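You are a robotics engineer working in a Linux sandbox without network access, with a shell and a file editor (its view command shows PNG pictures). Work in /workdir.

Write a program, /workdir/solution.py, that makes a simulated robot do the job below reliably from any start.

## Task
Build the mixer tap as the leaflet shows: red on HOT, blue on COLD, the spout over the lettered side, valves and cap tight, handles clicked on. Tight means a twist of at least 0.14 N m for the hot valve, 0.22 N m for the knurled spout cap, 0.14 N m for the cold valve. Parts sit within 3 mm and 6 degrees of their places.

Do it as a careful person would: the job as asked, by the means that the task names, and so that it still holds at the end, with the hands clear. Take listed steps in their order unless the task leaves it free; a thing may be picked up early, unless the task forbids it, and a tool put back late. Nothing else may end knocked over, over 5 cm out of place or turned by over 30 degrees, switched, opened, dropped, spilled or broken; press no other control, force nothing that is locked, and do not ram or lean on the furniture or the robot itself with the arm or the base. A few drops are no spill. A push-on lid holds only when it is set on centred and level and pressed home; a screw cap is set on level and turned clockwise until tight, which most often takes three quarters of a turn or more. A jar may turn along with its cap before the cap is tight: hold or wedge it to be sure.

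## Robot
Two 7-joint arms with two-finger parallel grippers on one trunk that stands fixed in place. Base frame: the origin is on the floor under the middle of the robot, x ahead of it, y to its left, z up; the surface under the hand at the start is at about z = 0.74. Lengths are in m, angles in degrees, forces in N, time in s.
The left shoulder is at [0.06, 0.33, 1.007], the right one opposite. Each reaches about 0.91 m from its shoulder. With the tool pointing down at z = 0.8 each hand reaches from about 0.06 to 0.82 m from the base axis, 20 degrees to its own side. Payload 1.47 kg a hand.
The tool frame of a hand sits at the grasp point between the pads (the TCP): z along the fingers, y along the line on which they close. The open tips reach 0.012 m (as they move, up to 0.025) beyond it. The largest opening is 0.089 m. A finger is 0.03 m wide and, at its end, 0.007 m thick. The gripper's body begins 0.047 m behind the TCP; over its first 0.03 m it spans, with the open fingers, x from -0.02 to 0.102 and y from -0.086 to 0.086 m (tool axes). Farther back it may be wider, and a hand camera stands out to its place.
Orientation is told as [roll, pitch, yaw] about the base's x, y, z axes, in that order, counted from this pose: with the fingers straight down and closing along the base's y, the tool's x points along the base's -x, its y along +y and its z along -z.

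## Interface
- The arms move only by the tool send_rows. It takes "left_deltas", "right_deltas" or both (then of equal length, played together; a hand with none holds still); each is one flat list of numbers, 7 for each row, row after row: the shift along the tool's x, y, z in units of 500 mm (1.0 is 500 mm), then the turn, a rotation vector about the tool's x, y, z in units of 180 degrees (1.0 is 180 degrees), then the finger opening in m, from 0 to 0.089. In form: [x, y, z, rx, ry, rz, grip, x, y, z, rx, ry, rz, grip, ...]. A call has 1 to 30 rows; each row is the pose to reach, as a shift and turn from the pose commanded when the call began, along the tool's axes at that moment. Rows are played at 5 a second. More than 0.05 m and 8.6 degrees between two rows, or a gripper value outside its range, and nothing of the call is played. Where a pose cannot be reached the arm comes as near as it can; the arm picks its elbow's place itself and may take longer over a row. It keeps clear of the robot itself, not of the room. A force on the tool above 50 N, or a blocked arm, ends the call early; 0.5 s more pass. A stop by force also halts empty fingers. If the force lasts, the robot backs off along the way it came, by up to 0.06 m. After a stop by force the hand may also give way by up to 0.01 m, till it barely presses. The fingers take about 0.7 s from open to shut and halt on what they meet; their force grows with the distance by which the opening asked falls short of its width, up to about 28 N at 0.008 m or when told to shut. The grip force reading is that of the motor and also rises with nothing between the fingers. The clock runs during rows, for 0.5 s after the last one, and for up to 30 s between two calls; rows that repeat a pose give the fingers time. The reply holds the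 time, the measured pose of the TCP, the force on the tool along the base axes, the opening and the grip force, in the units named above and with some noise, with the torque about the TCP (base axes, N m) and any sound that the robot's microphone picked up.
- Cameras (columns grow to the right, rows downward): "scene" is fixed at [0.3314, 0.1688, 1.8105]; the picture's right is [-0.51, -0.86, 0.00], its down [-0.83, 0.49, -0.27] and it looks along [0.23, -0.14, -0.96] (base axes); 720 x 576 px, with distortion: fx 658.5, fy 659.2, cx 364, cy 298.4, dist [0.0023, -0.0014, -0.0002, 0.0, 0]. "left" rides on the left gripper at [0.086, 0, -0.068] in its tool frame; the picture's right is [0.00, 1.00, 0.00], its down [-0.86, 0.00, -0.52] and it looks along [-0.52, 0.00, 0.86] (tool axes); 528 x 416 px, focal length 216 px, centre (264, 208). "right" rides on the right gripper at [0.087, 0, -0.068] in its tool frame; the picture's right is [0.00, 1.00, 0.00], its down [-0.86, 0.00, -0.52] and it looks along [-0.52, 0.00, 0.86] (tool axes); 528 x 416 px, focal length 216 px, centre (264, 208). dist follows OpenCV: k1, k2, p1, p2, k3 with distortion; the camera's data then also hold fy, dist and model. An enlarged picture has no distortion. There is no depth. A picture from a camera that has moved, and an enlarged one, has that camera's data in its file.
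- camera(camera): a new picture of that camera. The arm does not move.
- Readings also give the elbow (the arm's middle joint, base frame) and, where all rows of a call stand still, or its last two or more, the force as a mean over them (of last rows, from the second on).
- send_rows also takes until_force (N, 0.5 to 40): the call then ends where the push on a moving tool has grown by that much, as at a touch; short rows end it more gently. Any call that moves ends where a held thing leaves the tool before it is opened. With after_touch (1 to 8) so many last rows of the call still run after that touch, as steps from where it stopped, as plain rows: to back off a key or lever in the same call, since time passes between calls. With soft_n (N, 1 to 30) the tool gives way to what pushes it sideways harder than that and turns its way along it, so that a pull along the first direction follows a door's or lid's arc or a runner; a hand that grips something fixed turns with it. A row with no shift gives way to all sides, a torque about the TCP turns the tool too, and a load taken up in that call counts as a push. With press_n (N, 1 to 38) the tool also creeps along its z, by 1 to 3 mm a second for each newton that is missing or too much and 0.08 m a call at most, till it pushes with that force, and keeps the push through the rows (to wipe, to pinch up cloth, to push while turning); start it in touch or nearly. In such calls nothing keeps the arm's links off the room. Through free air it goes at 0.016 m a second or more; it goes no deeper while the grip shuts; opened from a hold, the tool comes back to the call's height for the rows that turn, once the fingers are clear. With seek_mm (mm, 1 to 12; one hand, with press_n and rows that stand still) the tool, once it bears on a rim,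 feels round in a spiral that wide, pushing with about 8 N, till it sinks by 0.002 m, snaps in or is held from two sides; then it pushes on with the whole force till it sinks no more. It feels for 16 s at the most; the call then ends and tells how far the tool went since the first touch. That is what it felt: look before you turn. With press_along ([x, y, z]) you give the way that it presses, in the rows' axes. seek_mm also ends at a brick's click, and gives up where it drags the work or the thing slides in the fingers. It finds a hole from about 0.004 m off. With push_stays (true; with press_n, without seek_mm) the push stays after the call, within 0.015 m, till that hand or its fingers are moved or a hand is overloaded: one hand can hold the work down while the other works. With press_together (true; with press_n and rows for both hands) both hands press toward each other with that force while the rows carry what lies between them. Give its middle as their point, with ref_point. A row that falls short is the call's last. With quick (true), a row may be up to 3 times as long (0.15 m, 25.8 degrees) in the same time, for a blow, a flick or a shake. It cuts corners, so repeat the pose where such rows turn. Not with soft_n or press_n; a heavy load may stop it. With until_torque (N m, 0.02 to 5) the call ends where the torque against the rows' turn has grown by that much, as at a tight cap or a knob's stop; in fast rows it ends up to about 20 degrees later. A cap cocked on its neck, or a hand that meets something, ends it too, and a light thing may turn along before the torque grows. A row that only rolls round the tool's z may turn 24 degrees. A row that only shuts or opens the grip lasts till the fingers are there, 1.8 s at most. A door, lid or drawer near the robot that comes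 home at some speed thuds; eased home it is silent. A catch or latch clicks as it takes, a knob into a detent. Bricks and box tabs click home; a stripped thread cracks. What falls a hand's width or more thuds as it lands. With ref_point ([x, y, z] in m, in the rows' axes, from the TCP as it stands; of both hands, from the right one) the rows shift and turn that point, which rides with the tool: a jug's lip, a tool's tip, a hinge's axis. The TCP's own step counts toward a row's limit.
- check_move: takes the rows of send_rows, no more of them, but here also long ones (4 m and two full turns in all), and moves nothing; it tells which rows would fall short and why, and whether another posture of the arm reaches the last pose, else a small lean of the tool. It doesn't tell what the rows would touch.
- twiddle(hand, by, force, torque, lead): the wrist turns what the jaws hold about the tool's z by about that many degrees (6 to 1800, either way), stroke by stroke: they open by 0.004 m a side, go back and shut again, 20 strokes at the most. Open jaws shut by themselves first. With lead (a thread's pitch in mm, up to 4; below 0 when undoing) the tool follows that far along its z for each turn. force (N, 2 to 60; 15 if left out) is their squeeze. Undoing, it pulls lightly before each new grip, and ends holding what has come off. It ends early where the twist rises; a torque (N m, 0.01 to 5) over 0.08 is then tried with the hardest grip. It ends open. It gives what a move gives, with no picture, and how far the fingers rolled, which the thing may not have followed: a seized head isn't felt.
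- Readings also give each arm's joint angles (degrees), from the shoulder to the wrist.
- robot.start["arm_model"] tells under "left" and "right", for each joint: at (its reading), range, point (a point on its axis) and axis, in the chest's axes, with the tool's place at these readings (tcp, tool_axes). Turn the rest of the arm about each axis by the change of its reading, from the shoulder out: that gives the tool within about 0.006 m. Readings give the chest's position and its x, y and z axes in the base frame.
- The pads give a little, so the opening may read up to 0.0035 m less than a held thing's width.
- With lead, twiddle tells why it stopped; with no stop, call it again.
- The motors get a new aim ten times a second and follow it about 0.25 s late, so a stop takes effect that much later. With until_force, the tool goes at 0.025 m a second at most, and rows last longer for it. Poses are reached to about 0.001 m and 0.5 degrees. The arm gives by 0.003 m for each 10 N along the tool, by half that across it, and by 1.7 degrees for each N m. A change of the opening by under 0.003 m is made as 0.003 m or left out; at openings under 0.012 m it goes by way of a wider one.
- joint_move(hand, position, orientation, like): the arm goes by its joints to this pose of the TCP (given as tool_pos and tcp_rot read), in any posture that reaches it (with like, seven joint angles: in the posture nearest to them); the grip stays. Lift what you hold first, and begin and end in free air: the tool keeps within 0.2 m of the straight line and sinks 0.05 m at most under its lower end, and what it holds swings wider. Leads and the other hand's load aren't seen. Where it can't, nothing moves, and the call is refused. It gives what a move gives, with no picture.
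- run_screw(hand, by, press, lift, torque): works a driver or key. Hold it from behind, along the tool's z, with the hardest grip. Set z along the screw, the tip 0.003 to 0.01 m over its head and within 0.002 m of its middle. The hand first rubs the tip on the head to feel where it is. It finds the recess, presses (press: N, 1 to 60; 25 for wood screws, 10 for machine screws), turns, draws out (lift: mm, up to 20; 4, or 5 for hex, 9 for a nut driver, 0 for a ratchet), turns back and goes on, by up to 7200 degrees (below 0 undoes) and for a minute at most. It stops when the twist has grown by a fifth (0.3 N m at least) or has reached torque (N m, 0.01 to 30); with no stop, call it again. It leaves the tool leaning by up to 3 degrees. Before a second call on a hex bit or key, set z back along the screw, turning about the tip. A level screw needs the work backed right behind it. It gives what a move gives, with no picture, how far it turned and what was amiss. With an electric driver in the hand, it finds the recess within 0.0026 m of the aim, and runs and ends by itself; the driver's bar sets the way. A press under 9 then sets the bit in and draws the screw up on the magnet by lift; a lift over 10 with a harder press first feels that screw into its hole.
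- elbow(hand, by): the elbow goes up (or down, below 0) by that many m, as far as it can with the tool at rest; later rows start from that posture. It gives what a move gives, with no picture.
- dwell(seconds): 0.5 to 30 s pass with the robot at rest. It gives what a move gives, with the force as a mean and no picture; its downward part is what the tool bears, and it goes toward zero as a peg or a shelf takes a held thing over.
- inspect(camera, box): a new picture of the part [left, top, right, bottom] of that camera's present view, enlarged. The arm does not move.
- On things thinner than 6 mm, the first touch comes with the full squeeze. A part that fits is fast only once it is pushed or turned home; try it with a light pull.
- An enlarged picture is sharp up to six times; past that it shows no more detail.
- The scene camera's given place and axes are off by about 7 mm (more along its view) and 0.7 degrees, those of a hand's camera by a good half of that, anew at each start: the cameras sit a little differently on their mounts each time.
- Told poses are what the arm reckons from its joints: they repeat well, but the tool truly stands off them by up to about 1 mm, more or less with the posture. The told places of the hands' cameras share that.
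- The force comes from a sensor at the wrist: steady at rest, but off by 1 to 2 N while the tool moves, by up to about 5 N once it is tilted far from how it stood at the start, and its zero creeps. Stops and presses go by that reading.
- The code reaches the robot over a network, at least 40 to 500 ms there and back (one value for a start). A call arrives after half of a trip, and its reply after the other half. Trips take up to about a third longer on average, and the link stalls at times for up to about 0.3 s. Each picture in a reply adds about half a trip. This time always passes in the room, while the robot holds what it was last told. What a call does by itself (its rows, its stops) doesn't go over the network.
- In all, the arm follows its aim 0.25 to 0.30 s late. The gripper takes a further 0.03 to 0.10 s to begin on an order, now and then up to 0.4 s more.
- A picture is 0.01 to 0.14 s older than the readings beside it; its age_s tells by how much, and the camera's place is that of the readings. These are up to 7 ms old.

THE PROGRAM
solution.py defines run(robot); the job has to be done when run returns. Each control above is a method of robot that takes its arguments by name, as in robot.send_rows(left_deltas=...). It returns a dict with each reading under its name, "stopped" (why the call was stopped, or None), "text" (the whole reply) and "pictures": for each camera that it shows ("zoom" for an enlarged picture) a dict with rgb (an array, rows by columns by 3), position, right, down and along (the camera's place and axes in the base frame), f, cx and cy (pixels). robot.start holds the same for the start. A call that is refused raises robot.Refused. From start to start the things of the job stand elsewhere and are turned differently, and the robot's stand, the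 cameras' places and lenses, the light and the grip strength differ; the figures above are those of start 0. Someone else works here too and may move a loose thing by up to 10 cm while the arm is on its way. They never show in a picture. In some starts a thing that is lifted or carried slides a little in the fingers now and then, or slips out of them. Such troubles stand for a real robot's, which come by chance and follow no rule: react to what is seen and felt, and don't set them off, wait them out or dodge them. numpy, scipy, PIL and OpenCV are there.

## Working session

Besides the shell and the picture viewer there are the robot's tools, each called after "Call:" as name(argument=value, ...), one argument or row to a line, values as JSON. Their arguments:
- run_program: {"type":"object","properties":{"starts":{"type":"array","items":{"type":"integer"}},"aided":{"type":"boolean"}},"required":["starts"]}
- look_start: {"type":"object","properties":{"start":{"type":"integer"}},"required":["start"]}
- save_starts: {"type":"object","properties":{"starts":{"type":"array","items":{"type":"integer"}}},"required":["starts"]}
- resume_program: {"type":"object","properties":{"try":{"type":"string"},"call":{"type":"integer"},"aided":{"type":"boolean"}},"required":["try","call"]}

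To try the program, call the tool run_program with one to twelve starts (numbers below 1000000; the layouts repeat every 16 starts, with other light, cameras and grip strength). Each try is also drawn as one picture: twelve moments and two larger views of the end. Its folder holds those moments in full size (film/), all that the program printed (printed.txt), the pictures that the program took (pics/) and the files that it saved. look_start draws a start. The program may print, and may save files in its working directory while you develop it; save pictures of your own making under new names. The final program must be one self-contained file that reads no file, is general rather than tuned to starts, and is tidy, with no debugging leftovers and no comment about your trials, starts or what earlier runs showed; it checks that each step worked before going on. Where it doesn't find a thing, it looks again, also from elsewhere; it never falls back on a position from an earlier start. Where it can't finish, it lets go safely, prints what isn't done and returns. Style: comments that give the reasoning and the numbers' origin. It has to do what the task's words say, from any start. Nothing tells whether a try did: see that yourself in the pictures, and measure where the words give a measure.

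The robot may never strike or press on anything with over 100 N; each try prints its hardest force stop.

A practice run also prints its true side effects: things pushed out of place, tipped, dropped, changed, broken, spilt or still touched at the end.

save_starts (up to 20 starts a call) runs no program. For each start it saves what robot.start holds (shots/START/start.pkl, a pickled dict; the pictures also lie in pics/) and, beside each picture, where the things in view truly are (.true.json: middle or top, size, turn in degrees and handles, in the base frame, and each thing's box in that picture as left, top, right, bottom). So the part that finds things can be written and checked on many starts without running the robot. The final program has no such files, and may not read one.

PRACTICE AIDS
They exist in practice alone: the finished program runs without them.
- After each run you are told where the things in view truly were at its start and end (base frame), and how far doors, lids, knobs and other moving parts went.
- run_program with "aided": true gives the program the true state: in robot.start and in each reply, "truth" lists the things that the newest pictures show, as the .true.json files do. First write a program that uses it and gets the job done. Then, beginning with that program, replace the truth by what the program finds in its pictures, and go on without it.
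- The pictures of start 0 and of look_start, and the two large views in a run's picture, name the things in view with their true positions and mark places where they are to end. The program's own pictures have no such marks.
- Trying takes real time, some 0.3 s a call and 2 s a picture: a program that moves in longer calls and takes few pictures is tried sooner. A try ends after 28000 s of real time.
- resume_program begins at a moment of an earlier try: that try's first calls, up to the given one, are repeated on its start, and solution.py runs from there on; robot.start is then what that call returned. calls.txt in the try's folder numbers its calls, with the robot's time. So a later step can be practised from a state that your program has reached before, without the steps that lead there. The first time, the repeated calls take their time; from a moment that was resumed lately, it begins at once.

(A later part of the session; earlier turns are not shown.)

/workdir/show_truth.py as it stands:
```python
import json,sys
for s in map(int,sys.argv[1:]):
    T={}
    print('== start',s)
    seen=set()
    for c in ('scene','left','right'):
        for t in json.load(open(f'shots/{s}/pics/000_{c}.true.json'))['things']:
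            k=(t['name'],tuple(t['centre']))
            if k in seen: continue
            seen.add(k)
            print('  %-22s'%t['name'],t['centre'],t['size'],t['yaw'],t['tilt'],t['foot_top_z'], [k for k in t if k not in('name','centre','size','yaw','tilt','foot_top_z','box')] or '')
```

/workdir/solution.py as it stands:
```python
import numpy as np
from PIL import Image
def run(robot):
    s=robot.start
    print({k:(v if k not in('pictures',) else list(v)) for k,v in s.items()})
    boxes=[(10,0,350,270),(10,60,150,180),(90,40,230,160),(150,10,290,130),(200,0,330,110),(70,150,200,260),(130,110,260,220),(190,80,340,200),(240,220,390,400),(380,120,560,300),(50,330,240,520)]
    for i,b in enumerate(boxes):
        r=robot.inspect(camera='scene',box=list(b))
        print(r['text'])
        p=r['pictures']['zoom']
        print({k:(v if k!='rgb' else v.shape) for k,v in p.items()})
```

View /workdir/pics/m0.png

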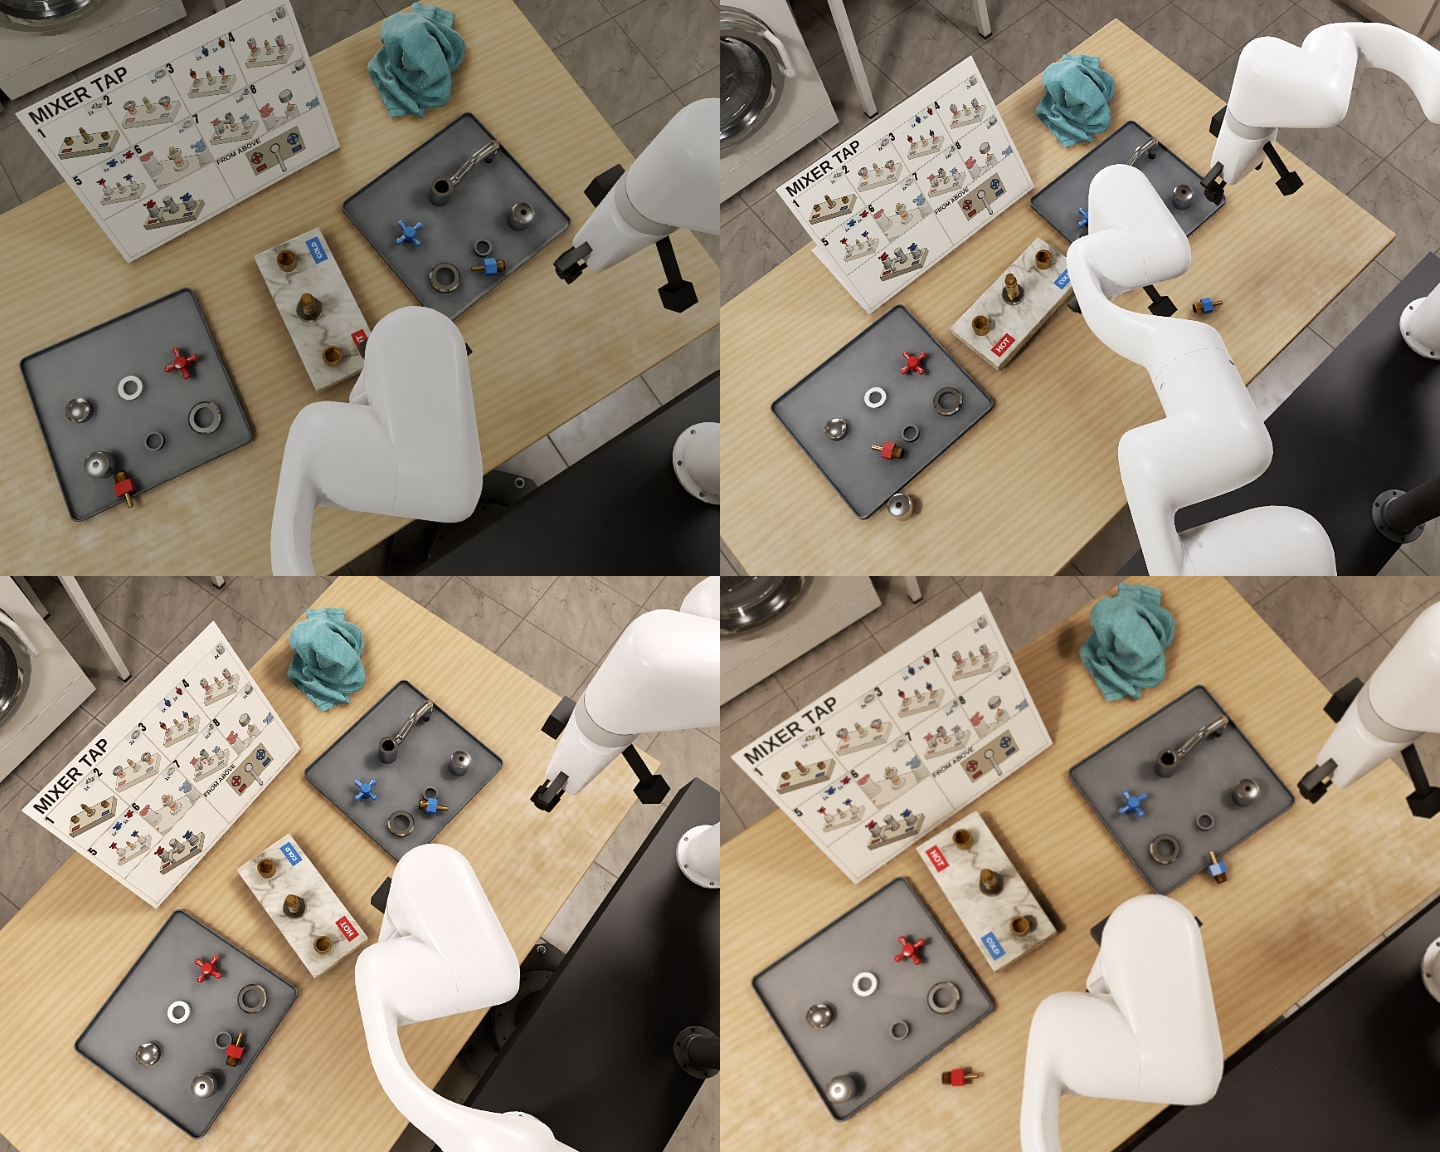

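View /workdir/pics/m1.png

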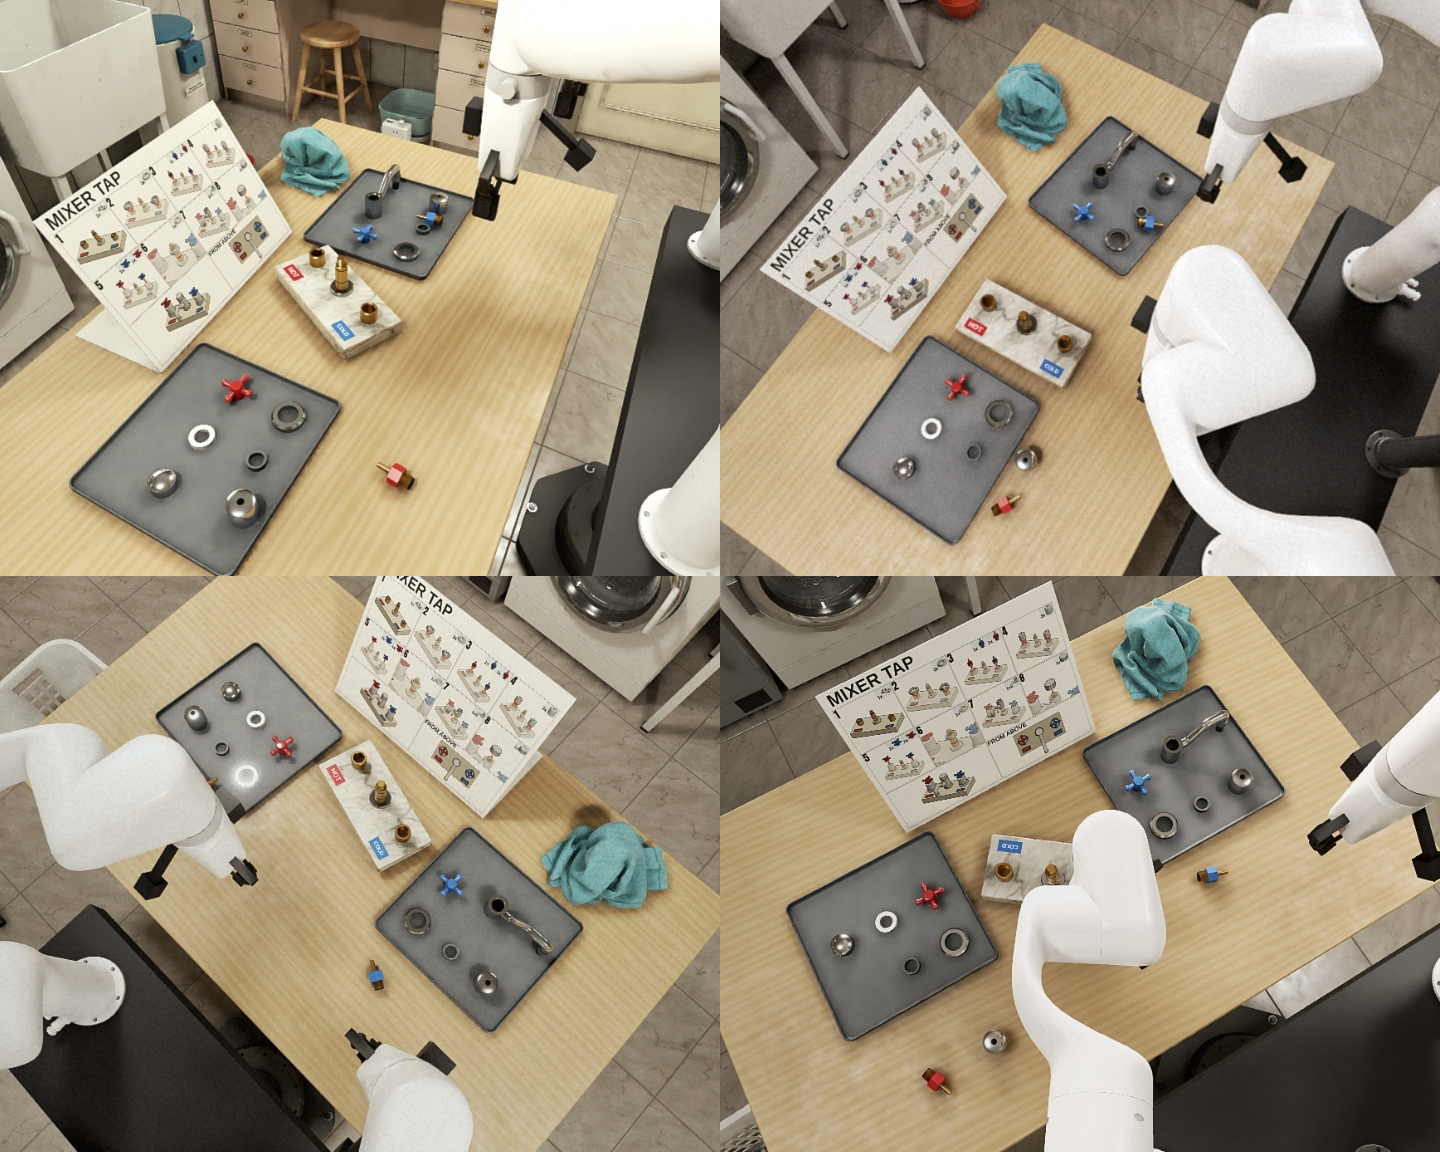

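View /workdir/pics/m2.png

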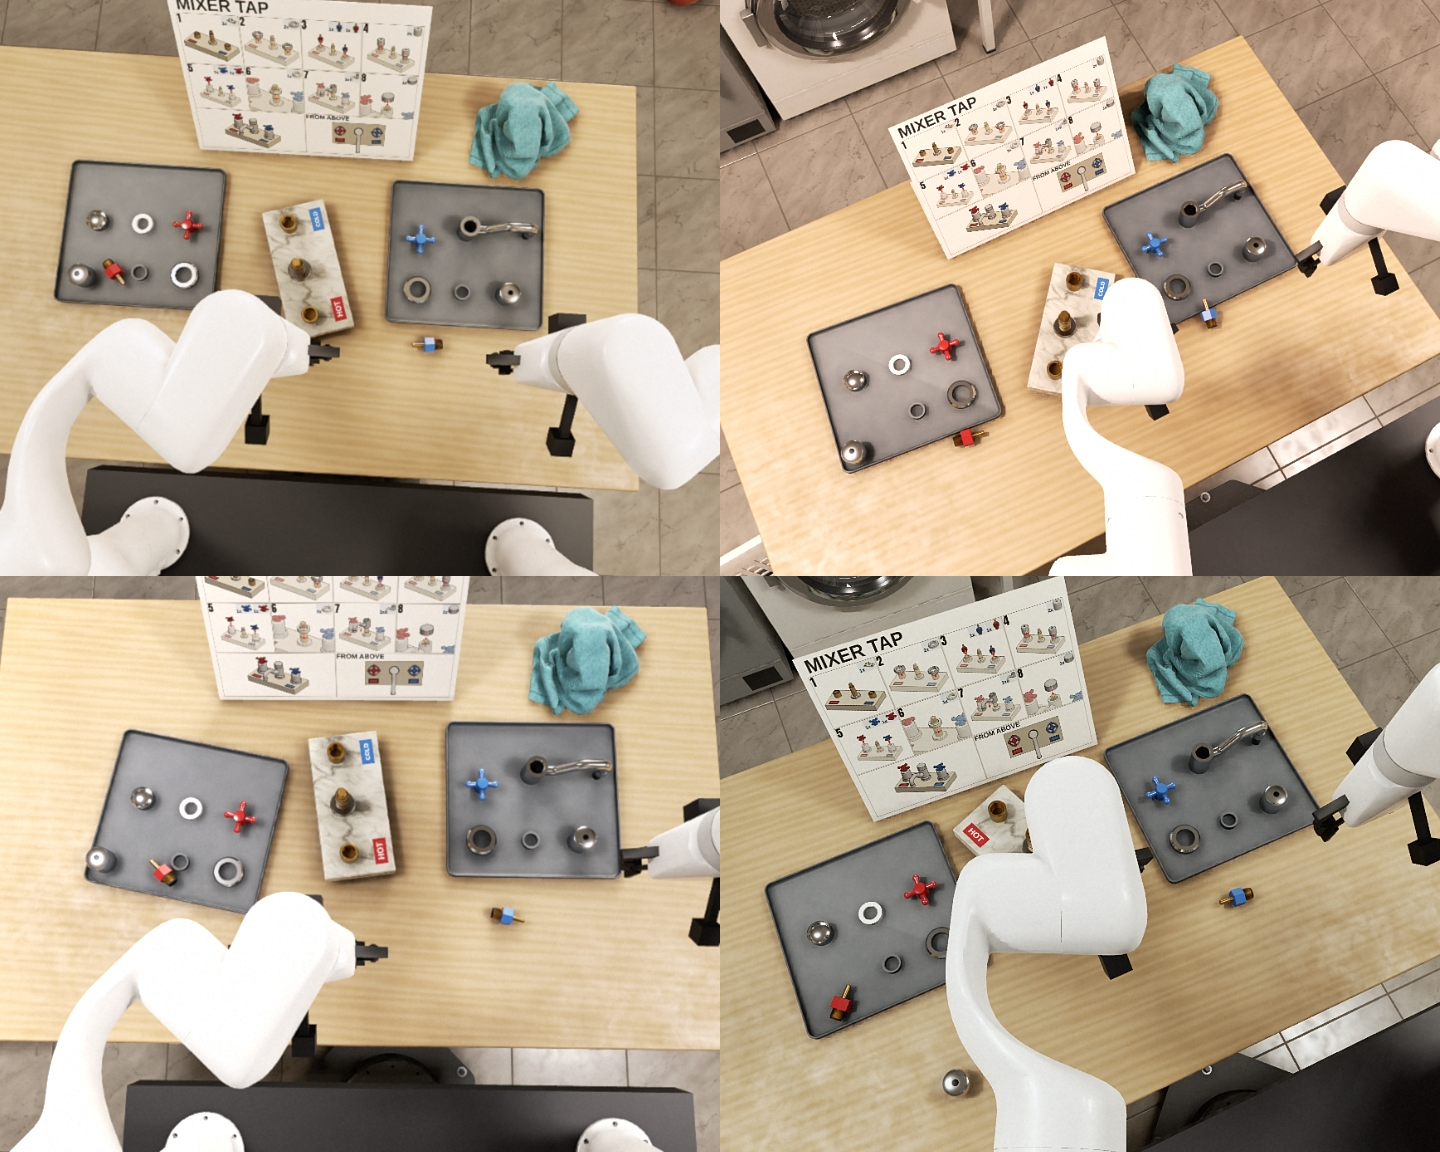

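View /workdir/pics/m3.png

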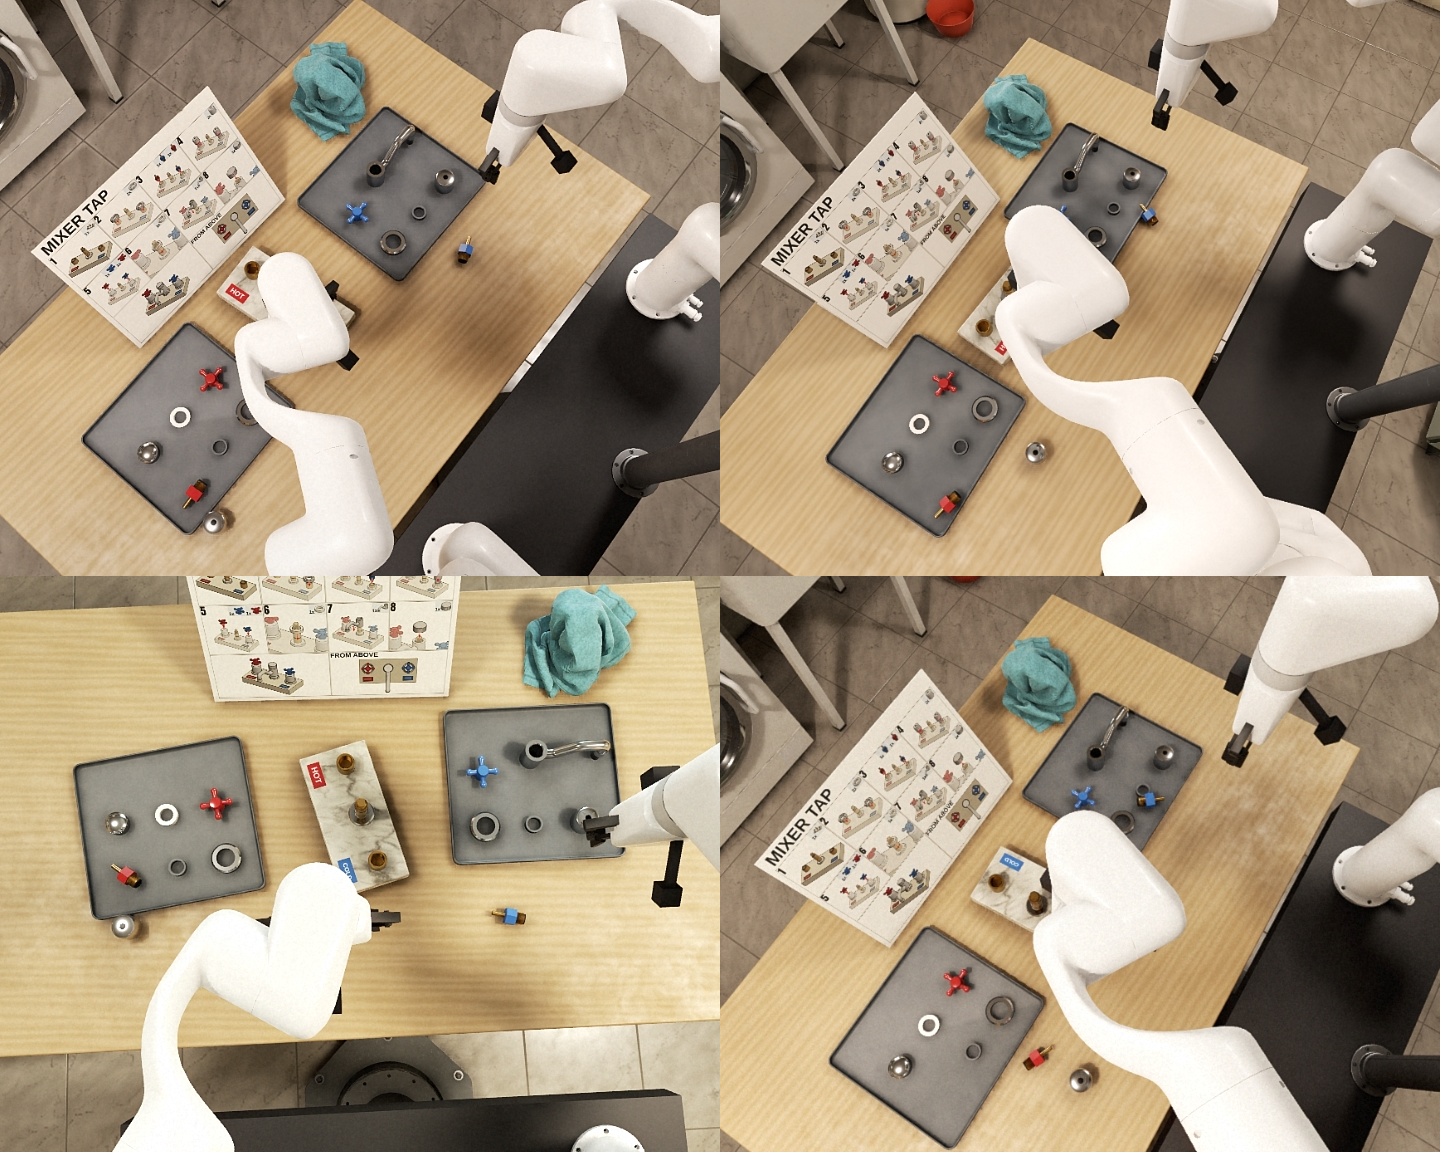

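```bash
cd /workdir; sed -i "s/        print('  %-22s'%t\['name'\].*/        print('  %-22s'%t['name'],[v for k,v in t.items() if k not in ('name','box')])/" show_truth.py; python3 show_truth.py 13 14 15 | cut -c1-160
python3 - <<'E'
import pickle,numpy as np,json
from PIL import Image
for s in range(16):
    d=pickle.load(open(f'shots/{s}/start.pkl','rb'))
    p=d['pictures']
    print(s,d['left_tool_pos'],d['left_tcp_rot'],d['right_tool_pos'],d['right_tcp_rot'],d['chest position'],p['scene']['position'],p['scene']['f'],p['left']['f'],p['right']['f'],p['left']['rgb'].shape,p['scene']['rgb'].shape)
    for c in ('scene','left','right'):
        for t in json.load(open(f'shots/{s}/pics/000_{c}.true.json'))['things']:
            if 'leaflet' in t['name'] or 'first' in t['name'] or 'size' not in t: print('     ',t)
for k in range(2):
    W=Image.new('RGB',(528*4,416*4))
    for i in range(8):
        W.paste(Image.open(f'shots/{k*8+i}/pics/000_left.png'),((i%2)*1056+528,(i//2)*416))
        W.paste(Image.open(f'shots/{k*8+i}/pics/000_right.png'),((i%2)*1056,(i//2)*416))
    W.save(f'/workdir/pics/h{k}.png')
E
```

```text
== start 13
  marble tap deck        [[0.594, 0.152, 0.794], [0.25, 0.12, 0.108], -95.0, 0, [0.74, 0.848]]
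  chrome base ring       [[0.53, 0.372, 0.75], [0.052, 0.052, 0.012], -90.0, 0, [0.744, 0.756]]
  chrome shroud          [[0.395, 0.392, 0.758], [0.041, 0.041, 0.036], 170.0, 0, [0.74, 0.776]]
  chrome base ring       [[0.53, -0.072, 0.75], [0.052, 0.052, 0.012], -90.0, 0, [0.744, 0.756]]
  chrome shroud          [[0.53, -0.242, 0.762], [0.041, 0.041, 0.036], -90.0, 0, [0.744, 0.78]]
  white glide ring       [[0.625, 0.462, 0.748], [0.038, 0.038, 0.009], -90.0, 0, [0.744, 0.753]]
  swan neck spout        [[0.65, -0.217, 0.779], [0.038, 0.148, 0.071], 0.0, 0, [0.744, 0.815]]
  hot valve              [[0.49, 0.557, 0.757], [0.03, 0.026, 0.056], 167.0, 90, [0.744, 0.77]]
  hot cross handle       [[0.625, 0.372, 0.758], [0.056, 0.056, 0.028], -90.0, 0, [0.744, 0.772]]
  cold valve             [[0.454, -0.182, 0.756], [0.03, 0.026, 0.056], 69.0, 78, [0.737, 0.775]]
  cold cross handle      [[0.625, -0.072, 0.758], [0.056, 0.056, 0.028], -90.0, 0, [0.744, 0.772]]
  knurled spout cap      [[0.625, 0.547, 0.755], [0.038, 0.038, 0.023], -90.0, 0, [0.744, 0.767]]
  second tap tray        [[0.605, -0.162, 0.753], [0.3, 0.28, 0.026], -90.0, 0, [0.74, 0.766]]
  first tap tray         [[0.605, 0.462, 0.747], [0.3, 0.28, 0.014], -90.0, 0, [0.74, 0.754]]
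  teal t-shirt           [[0.863, -0.26, 0.772], [[0.762, -0.209, 0.744], [0.911, -0.378, 0.748], [0.962, -0.305, 0.742], [0.792, -0.161, 0.743]], 0.851, [[0.78
== start 14
  marble tap deck        [[0.655, 0.056, 0.794], [0.25, 0.12, 0.108], -165.0, 0, [0.74, 0.848]]
  chrome base ring       [[0.597, 0.279, 0.75], [0.052, 0.052, 0.012], -82.0, 0, [0.744, 0.756]]
  chrome shroud          [[0.486, 0.448, 0.758], [0.041, 0.041, 0.036], 78.0, 0, [0.74, 0.776]]
  chrome base ring       [[0.63, -0.172, 0.75], [0.052, 0.052, 0.012], -90.0, 0, [0.744, 0.756]]
  chrome shroud          [[0.63, -0.342, 0.762], [0.041, 0.041, 0.036], -90.0, 0, [0.744, 0.78]]
  white glide ring       [[0.678, 0.382, 0.748], [0.038, 0.038, 0.009], -82.0, 0, [0.744, 0.753]]
  swan neck spout        [[0.75, -0.317, 0.779], [0.038, 0.148, 0.071], 0.0, 0, [0.744, 0.815]]
  hot valve              [[0.575, 0.451, 0.757], [0.03, 0.026, 0.056], 142.0, 90, [0.744, 0.77]]
  hot cross handle       [[0.691, 0.293, 0.758], [0.056, 0.056, 0.028], -82.0, 0, [0.744, 0.772]]
  cold valve             [[0.472, -0.198, 0.753], [0.03, 0.026, 0.056], 165.0, 90, [0.74, 0.766]]
  cold cross handle      [[0.725, -0.172, 0.758], [0.056, 0.056, 0.028], -90.0, 0, [0.744, 0.772]]
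  knurled spout cap      [[0.666, 0.466, 0.755], [0.038, 0.038, 0.023], -82.0, 0, [0.744, 0.767]]
  second tap tray        [[0.705, -0.262, 0.753], [0.3, 0.28, 0.026], -90.0, 0, [0.74, 0.766]]
  first tap tray         [[0.659, 0.379, 0.747], [0.3, 0.28, 0.014], -82.0, 0, [0.74, 0.754]]
== start 15
  marble tap deck        [[0.577, 0.058, 0.794], [0.25, 0.12, 0.108], 4.0, 0, [0.74, 0.848]]
  chrome base ring       [[0.53, 0.272, 0.75], [0.052, 0.052, 0.012], -90.0, 0, [0.744, 0.756]]
  chrome shroud          [[0.339, 0.294, 0.758], [0.041, 0.041, 0.036], 137.0, 0, [0.74, 0.776]]
  chrome base ring       [[0.53, -0.172, 0.75], [0.052, 0.052, 0.012], -90.0, 0, [0.744, 0.756]]
  chrome shroud          [[0.53, -0.342, 0.762], [0.041, 0.041, 0.036], -90.0, 0, [0.744, 0.78]]
  white glide ring       [[0.625, 0.362, 0.748], [0.038, 0.038, 0.009], -90.0, 0, [0.744, 0.753]]
  swan neck spout        [[0.65, -0.317, 0.779], [0.038, 0.148, 0.071], 0.0, 0, [0.744, 0.815]]
  hot valve              [[0.424, 0.302, 0.753], [0.03, 0.026, 0.056], -22.0, 90, [0.74, 0.766]]
  hot cross handle       [[0.625, 0.272, 0.758], [0.056, 0.056, 0.028], -90.0, 0, [0.744, 0.772]]
  cold valve             [[0.504, -0.243, 0.757], [0.03, 0.026, 0.056], -48.0, 90, [0.744, 0.771]]
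  cold cross handle      [[0.625, -0.172, 0.758], [0.056, 0.056, 0.028], -90.0, 0, [0.744, 0.772]]
  knurled spout cap      [[0.625, 0.447, 0.755], [0.038, 0.038, 0.023], -90.0, 0, [0.744, 0.767]]
  second tap tray        [[0.605, -0.262, 0.753], [0.3, 0.28, 0.026], -90.0, 0, [0.74, 0.766]]
  first tap tray         [[0.605, 0.362, 0.747], [0.3, 0.28, 0.014], -90.0, 0, [0.74, 0.754]]
0 [0.3826, 0.0834, 1.0712] [0.0, 0.0, 0.1] [0.4077, -0.2192, 1.0675] [0.0, 0.0, 0.0] [-0.0002, 0.0001, 1.0071] [0.3314 0.1688 1.8105] 658.5 216.1 216.1 (416, 528, 3) (576, 720, 3)
1 [0.4332, 0.1633, 1.0528] [0.0, 0.1, 0.1] [0.4463, -0.1228, 1.0443] [0.0, 0.0, 0.0] [0.0, 0.0001, 1.007] [0.0893 0.5464 2.1224] 788.6 216.1 216.1 (416, 528, 3) (576, 720, 3)
2 [0.4171, 0.1993, 1.0423] [0.0, 0.0, 0.0] [0.3814, -0.0893, 1.0935] [0.0, 0.0, 0.0] [0.0001, -0.0, 1.0069] [0.3912 0.3359 1.8126] 578.5 216.1 216.1 (416, 528, 3) (576, 720, 3)
3 [0.3649, 0.1423, 1.0911] [0.0, 0.0, 0.0] [0.4113, -0.2128, 1.0953] [0.0, 0.0, -0.1] [0.0001, 0.0001, 1.007] [0.3262 0.2228 1.8496] 672.1 216.1 216.1 (416, 528, 3) (576, 720, 3)
4 [0.4403, 0.1432, 1.0539] [0.0, -0.1, 0.0] [0.4159, -0.2027, 1.0465] [0.0, -0.1, 0.0] [0.0002, 0.0, 1.007] [0.3008 0.8184 1.5035] 575.4 216.1 216.1 (416, 528, 3) (576, 720, 3)
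5 [0.366, 0.1413, 1.1012] [0.0, 0.0, 0.2] [0.4291, -0.1746, 1.0589] [0.0, -0.1, -0.1] [-0.0002, 0.0001, 1.007] [0.3865 0.3319 1.7971] 528.9 216.1 216.1 (416, 528, 3) (576, 720, 3)
6 [0.4046, 0.2249, 1.0624] [0.0, 0.0, 0.0] [0.3582, -0.1579, 1.1022] [0.0, 0.0, 0.0] [-0.0001, 0.0001, 1.0071] [ 0.3858 -0.0762  1.8186] 560.5 216.1 216.1 (416, 528, 3) (576, 720, 3)
7 [0.4573, 0.1905, 0.9955] [0.0, 0.0, 0.1] [0.3726, -0.1206, 1.1014] [0.0, 0.0, 0.1] [-0.0, -0.0002, 1.0069] [0.2995 0.307  1.8315] 604.2 216.1 216.1 (416, 528, 3) (576, 720, 3)
8 [0.3811, 0.0926, 1.0964] [-0.1, 0.0, 0.0] [0.3848, -0.2565, 1.0729] [0.0, 0.0, 0.1] [-0.0001, -0.0002, 1.0071] [ 0.3475 -0.0089  1.8455] 586.5 216.1 216.1 (416, 528, 3) (576, 720, 3)
9 [0.4227, 0.1886, 1.0235] [0.0, 0.0, 0.0] [0.4263, -0.1809, 1.0557] [-0.1, -0.1, 0.0] [0.0001, -0.0001, 1.0071] [0.1767 0.3841 2.1676] 788.6 216.1 216.1 (416, 528, 3) (576, 720, 3)
10 [0.3657, 0.1393, 1.0782] [0.0, 0.0, 0.0] [0.4876, -0.3087, 1.0283] [0.0, 0.0, 0.1] [-0.0, 0.0001, 1.0071] [0.3374 0.0748 1.857 ] 652.0 216.1 216.1 (416, 528, 3) (576, 720, 3)
11 [0.4544, 0.2299, 1.0845] [0.1, 0.1, 0.0] [0.4361, -0.155, 1.0198] [0.0, 0.0, 0.0] [0.0, 0.0001, 1.0068] [0.2457 0.3071 1.8195] 670.2 216.1 216.1 (416, 528, 3) (576, 720, 3)
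12 [0.4821, 0.2302, 0.9948] [0.0, -0.1, 0.1] [0.4118, -0.2106, 1.0494] [0.0, 0.0, 0.0] [0.0001, 0.0001, 1.007] [0.1947 0.4138 2.1602] 747.8 216.1 216.1 (416, 528, 3) (576, 720, 3)
      {'name': 'first tap tray', 'centre': [0.598, 0.46, 0.747], 'size': [0.3, 0.28, 0.014], 'yaw': -89.0, 'tilt': 0, 'foot_top_z': [0.74, 0.754], 'box': [81, 322, 294, 535]}
      {'name': 'mixer tap leaflet', 'centre': [0.866, 0.202, 0.873], 'size': [0.42, 0.193, 0.265], 'yaw': -91.0, 'tilt': 0, 'foot_top_z': [0.74, 1.005], 'box': [31, 86, 285, 348]}
      {'name': 'first tap tray', 'centre': [0.598, 0.46, 0.747], 'size': [0.3, 0.28, 0.014], 'yaw': -89.0, 'tilt': 0, 'foot_top_z': [0.74, 0.754], 'box': [303, 125, 528, 271]}
      {'name': 'mixer tap leaflet', 'centre': [0.866, 0.202, 0.873], 'size': [0.42, 0.193, 0.265], 'yaw': -91.0, 'tilt': 0, 'foot_top_z': [0.74, 1.005], 'box': [131, 275, 364, 379]}
      {'name': 'first tap tray', 'centre': [0.598, 0.46, 0.747], 'size': [0.3, 0.28, 0.014], 'yaw': -89.0, 'tilt': 0, 'foot_top_z': [0.74, 0.754], 'box': [481, 201, 528, 275]}
      {'name': 'mixer tap leaflet', 'centre': [0.866, 0.202, 0.873], 'size': [0.42, 0.193, 0.265], 'yaw': -91.0, 'tilt': 0, 'foot_top_z': [0.74, 1.005], 'box': [332, 279, 528, 389]}
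13 [0.457, 0.2039, 1.0329] [0.0, 0.0, 0.0] [0.4891, -0.2821, 0.9942] [0.0, 0.0, 0.0] [-0.0, -0.0, 1.0071] [0.2923 0.4006 1.806 ] 519.9 216.1 216.1 (416, 528, 3) (576, 720, 3)
      {'name': 'first tap tray', 'centre': [0.605, 0.462, 0.747], 'size': [0.3, 0.28, 0.014], 'yaw': -90.0, 'tilt': 0, 'foot_top_z': [0.74, 0.754], 'box': [105, 334, 306, 538]}
      {'name': 'teal t-shirt', 'centre': [0.863, -0.26, 0.772], 'corners': [[0.762, -0.209, 0.744], [0.911, -0.378, 0.748], [0.962, -0.305, 0.742], [0.792, -0.161, 0.743]], 'top_z': 0.851, 'own_corners': [[0.784, -0.265, 0.741], [0.856, -0.256, 0.741], [0.912, -0.359, 0.741], [0.808, -0.183, 0.741]], 'lies_open': 0.21, 'neck': [0.947, -0.283, 0.745], 'box': [263, 74, 332, 160]}
      {'name': 'first tap tray', 'centre': [0.605, 0.462, 0.747], 'size': [0.3, 0.28, 0.014], 'yaw': -90.0, 'tilt': 0, 'foot_top_z': [0.74, 0.754], 'box': [310, 145, 512, 269]}
      {'name': 'teal t-shirt', 'centre': [0.863, -0.26, 0.772], 'corners': [[0.762, -0.209, 0.744], [0.911, -0.378, 0.748], [0.962, -0.305, 0.742], [0.792, -0.161, 0.743]], 'top_z': 0.851, 'own_corners': [[0.784, -0.265, 0.741], [0.856, -0.256, 0.741], [0.912, -0.359, 0.741], [0.808, -0.183, 0.741]], 'lies_open': 0.21, 'neck': [0.947, -0.283, 0.745], 'box': [42, 271, 122, 344]}
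      {'name': 'first tap tray', 'centre': [0.605, 0.462, 0.747], 'size': [0.3, 0.28, 0.014], 'yaw': -90.0, 'tilt': 0, 'foot_top_z': [0.74, 0.754]}
      {'name': 'teal t-shirt', 'centre': [0.863, -0.26, 0.772], 'corners': [[0.762, -0.209, 0.744], [0.911, -0.378, 0.748], [0.962, -0.305, 0.742], [0.792, -0.161, 0.743]], 'top_z': 0.851, 'own_corners': [[0.784, -0.265, 0.741], [0.856, -0.256, 0.741], [0.912, -0.359, 0.741], [0.808, -0.183, 0.741]], 'lies_open': 0.21, 'neck': [0.947, -0.283, 0.745], 'box': [221, 279, 318, 363]}
14 [0.4536, 0.0909, 1.0196] [0.0, 0.0, 0.0] [0.5575, -0.3149, 1.0074] [0.0, -0.1, -0.1] [-0.0001, 0.0, 1.007] [0.3932 0.0516 1.8632] 656.7 216.1 216.1 (416, 528, 3) (576, 720, 3)
      {'name': 'first tap tray', 'centre': [0.659, 0.379, 0.747], 'size': [0.3, 0.28, 0.014], 'yaw': -82.0, 'tilt': 0, 'foot_top_z': [0.74, 0.754], 'box': [73, 159, 266, 344]}
      {'name': 'first tap tray', 'centre': [0.659, 0.379, 0.747], 'size': [0.3, 0.28, 0.014], 'yaw': -82.0, 'tilt': 0, 'foot_top_z': [0.74, 0.754], 'box': [330, 174, 517, 298]}
      {'name': 'first tap tray', 'centre': [0.659, 0.379, 0.747], 'size': [0.3, 0.28, 0.014], 'yaw': -82.0, 'tilt': 0, 'foot_top_z': [0.74, 0.754]}
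15 [0.4527, 0.0961, 1.0486] [-0.1, 0.1, 0.2] [0.3881, -0.2517, 1.0971] [0.0, -0.1, 0.0] [0.0, -0.0003, 1.0072] [0.3562 0.2532 1.8009] 557.5 216.1 216.1 (416, 528, 3) (576, 720, 3)
      {'name': 'first tap tray', 'centre': [0.605, 0.362, 0.747], 'size': [0.3, 0.28, 0.014], 'yaw': -90.0, 'tilt': 0, 'foot_top_z': [0.74, 0.754], 'box': [108, 350, 324, 574]}
      {'name': 'first tap tray', 'centre': [0.605, 0.362, 0.747], 'size': [0.3, 0.28, 0.014], 'yaw': -90.0, 'tilt': 0, 'foot_top_z': [0.74, 0.754], 'box': [314, 143, 510, 265]}
      {'name': 'first tap tray', 'centre': [0.605, 0.362, 0.747], 'size': [0.3, 0.28, 0.014], 'yaw': -90.0, 'tilt': 0, 'foot_top_z': [0.74, 0.754], 'box': [433, 171, 528, 269]}
```

View /workdir/pics/h0.png

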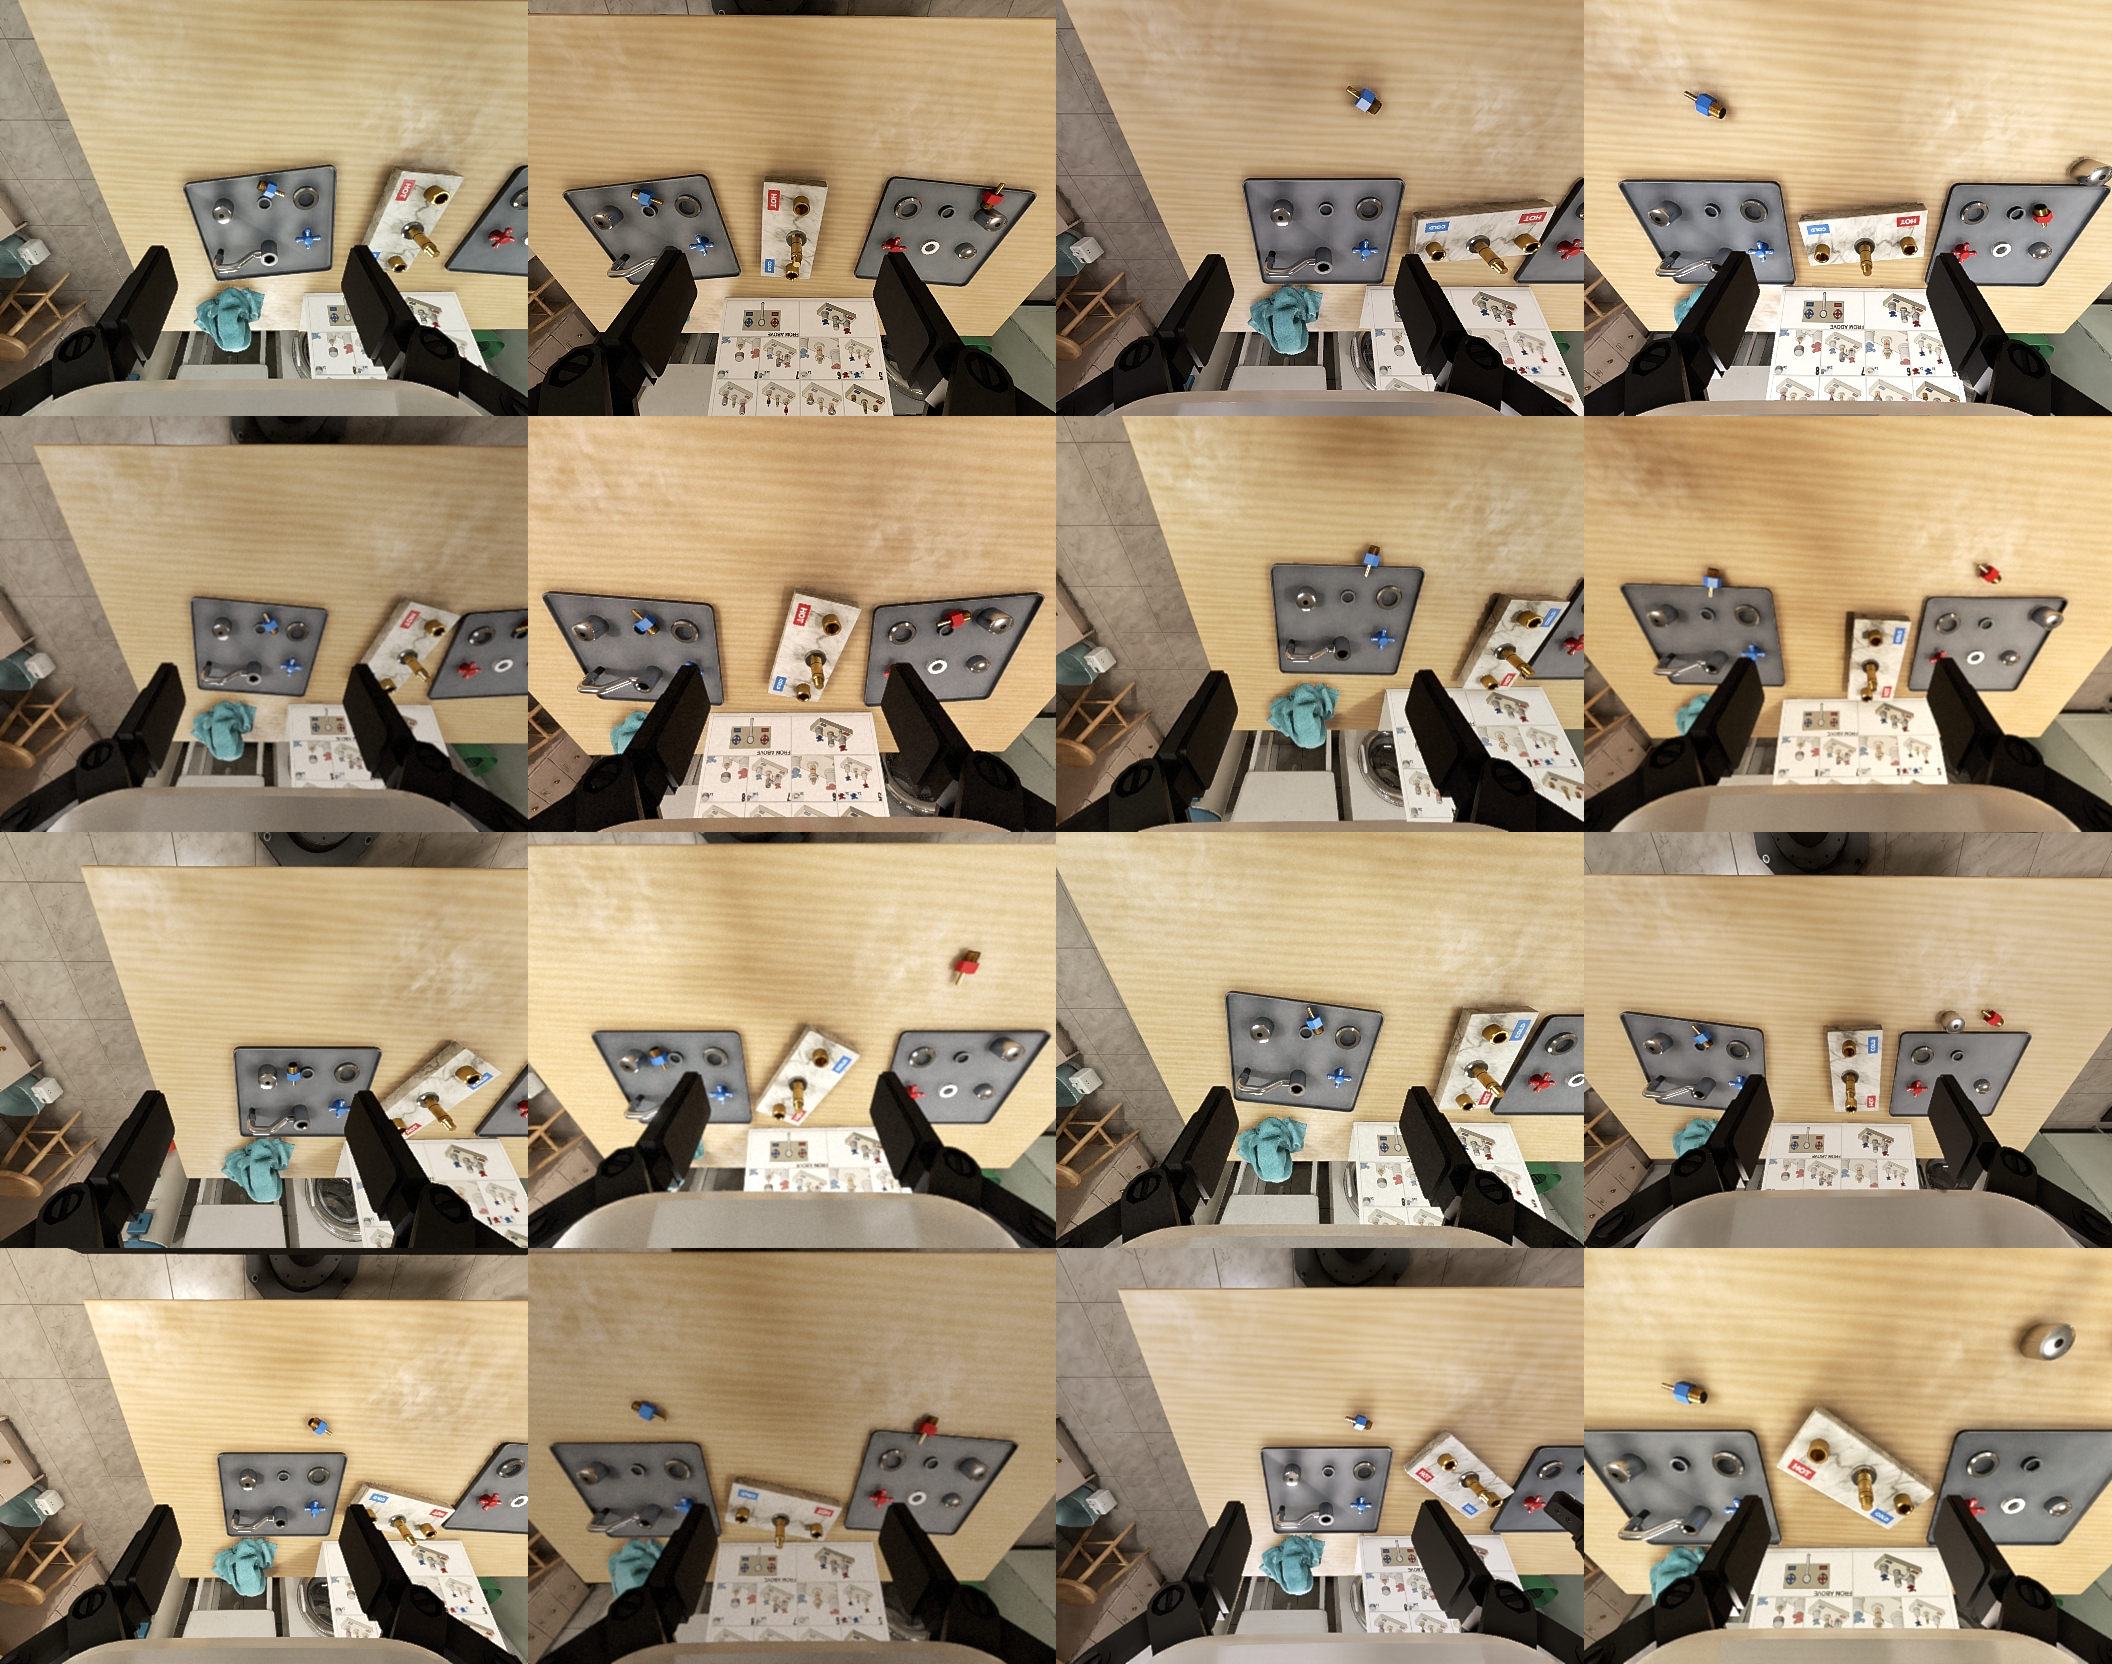

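```bash
mkdir -p /workdir/dev && cd /workdir && cat > dev/lib0.py <<'E'
import numpy as np, time, pickle
from scipy.spatial.transform import Rotation as Rot
R0=np.diag([-1.,1,-1])
def rpy(r,p,y): return Rot.from_euler('xyz',[r,p,y],degrees=True).as_matrix()@R0
def torpy(R): return Rot.from_matrix(R@R0).as_euler('xyz',degrees=True)
class B:
    def __init__(s,robot):
        s.r=robot; s.last=robot.start; s.grip={'left':.089,'right':.089}; s.log=[]
    def pose(s,h): return np.array(s.last[h+'_tool_pos']), rpy(*s.last[h+'_tcp_rot'])
    def rows(s,h,p,R,g=None,step=.04,ang=8,hold=0):
        p0,Rr=s.pose(h)
        d=Rr.T@(np.array(p)-p0); w=Rot.from_matrix(Rr.T@R).as_rotvec(degrees=True)
        n=max(1,int(np.ceil(max(np.linalg.norm(d)/step,np.linalg.norm(w)/ang))))
        if g is not None: s.grip[h]=g
        out=[]
        for i in list(range(1,n+1))+[n]*hold: out+=list(d*i/n/.5)+list(w*i/n/180)+[s.grip[h]]
        return [float(v) for v in out]
    def go(s,h,p,R,g=None,step=.04,ang=8,hold=0,**k):
        while True:
            rows=s.rows(h,p,R,g,step,ang,hold)
            s.last=s.r.send_rows(**{h+'_deltas':rows[:210]},**k)
            if len(rows)<=210 or s.last['stopped']: return s.last
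    def state(s,h):
        L=s.last
        return f"t={L['t']} p={L[h+'_tool_pos']} r={L[h+'_tcp_rot']} F={L[h+'_wrist_force']} T={L[h+'_torque']} w={L[h+'_gripper_width']} gf={L[h+'_grasp_force']} q={L[h+'_joint angles']} stop={L['stopped']}"
    def zoom(s,h,P,half,tag=''):
        c=s.r.camera(camera=h)['pictures'][h]
        v=np.array(P)-c['position']; z=v@c['along']
        u=c['cx']+c['f']*(v@c['right'])/z; w=c['cy']+c['f']*(v@c['down'])/z; m=c['f']*half/z
        r=s.r.inspect(camera=h,box=[int(max(0,u-m)),int(max(0,w-m)),int(min(528,u+m)),int(min(416,w+m))])
        return r
E
cat > dev/e1.py <<'E'
def run(robot):
    b=B(robot)
    t=time.time()
    r=b.go('left',[.5,.2,1.0],rpy(0,0,0)); print(time.time()-t, list(r), list(r['pictures'])); print(r['text'])
    r=b.go('left',[.5,.2,1.0],rpy(0,0,0)); print(b.state('left'))
    r=b.go('left',[.5,.2,1.0],rpy(0,0,0),hold=3); print(b.state('left'))
    r=robot.dwell(seconds=1); print(r['text'])
    r=robot.camera(camera='left'); print(list(r), r['text'], {k:v for k,v in r['pictures']['left'].items() if k!='rgb'})
    r=robot.inspect(camera='left',box=[200,150,288,219]); print(list(r), r['text'], {k:(v if k!='rgb' else v.shape) for k,v in r['pictures']['zoom'].items()})
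    r=robot.inspect(camera='left',box=[200,150,220,160]); print(list(r), r['text'], {k:(v if k!='rgb' else v.shape) for k,v in r['pictures']['zoom'].items()})
    r=robot.inspect(camera='left',box=[0,0,528,416]); print(list(r), r['text'], {k:(v if k!='rgb' else v.shape) for k,v in r['pictures']['zoom'].items()})
    r=robot.inspect(camera='left',box=[100.5,100,300,300]); print(list(r), r['text'], {k:(v if k!='rgb' else v.shape) for k,v in r['pictures']['zoom'].items()})
    for p,R in [([.78,.3,.8],rpy(0,0,0)),([.80,.3,.8],rpy(0,0,0)),([.5,.2,1],rpy(0,0,170)),([.5,.2,1],rpy(0,0,-170)),([.5,.2,.9],rpy(0,60,0))]:
        rows=b.rows('left',p,R)
        r=robot.check_move(left_deltas=rows); print(p,torpy(R),len(rows)//7,{k:v for k,v in r.items()})
    for y in (-45,-90,-135,-180,-90,0,45,90,135,180):
        b.go('left',[.5,.2,1.0],rpy(0,0,y)); print(y,b.state('left'))
    print(b.last['text'])
    b.last=robot.joint_move(hand='left',position=[.5,.3,1.],orientation=[0,0,0]); print(b.last['text'])
    print(time.time()-t)
E
cat dev/lib0.py dev/e1.py > solution.py
```

```text
(no output)
```

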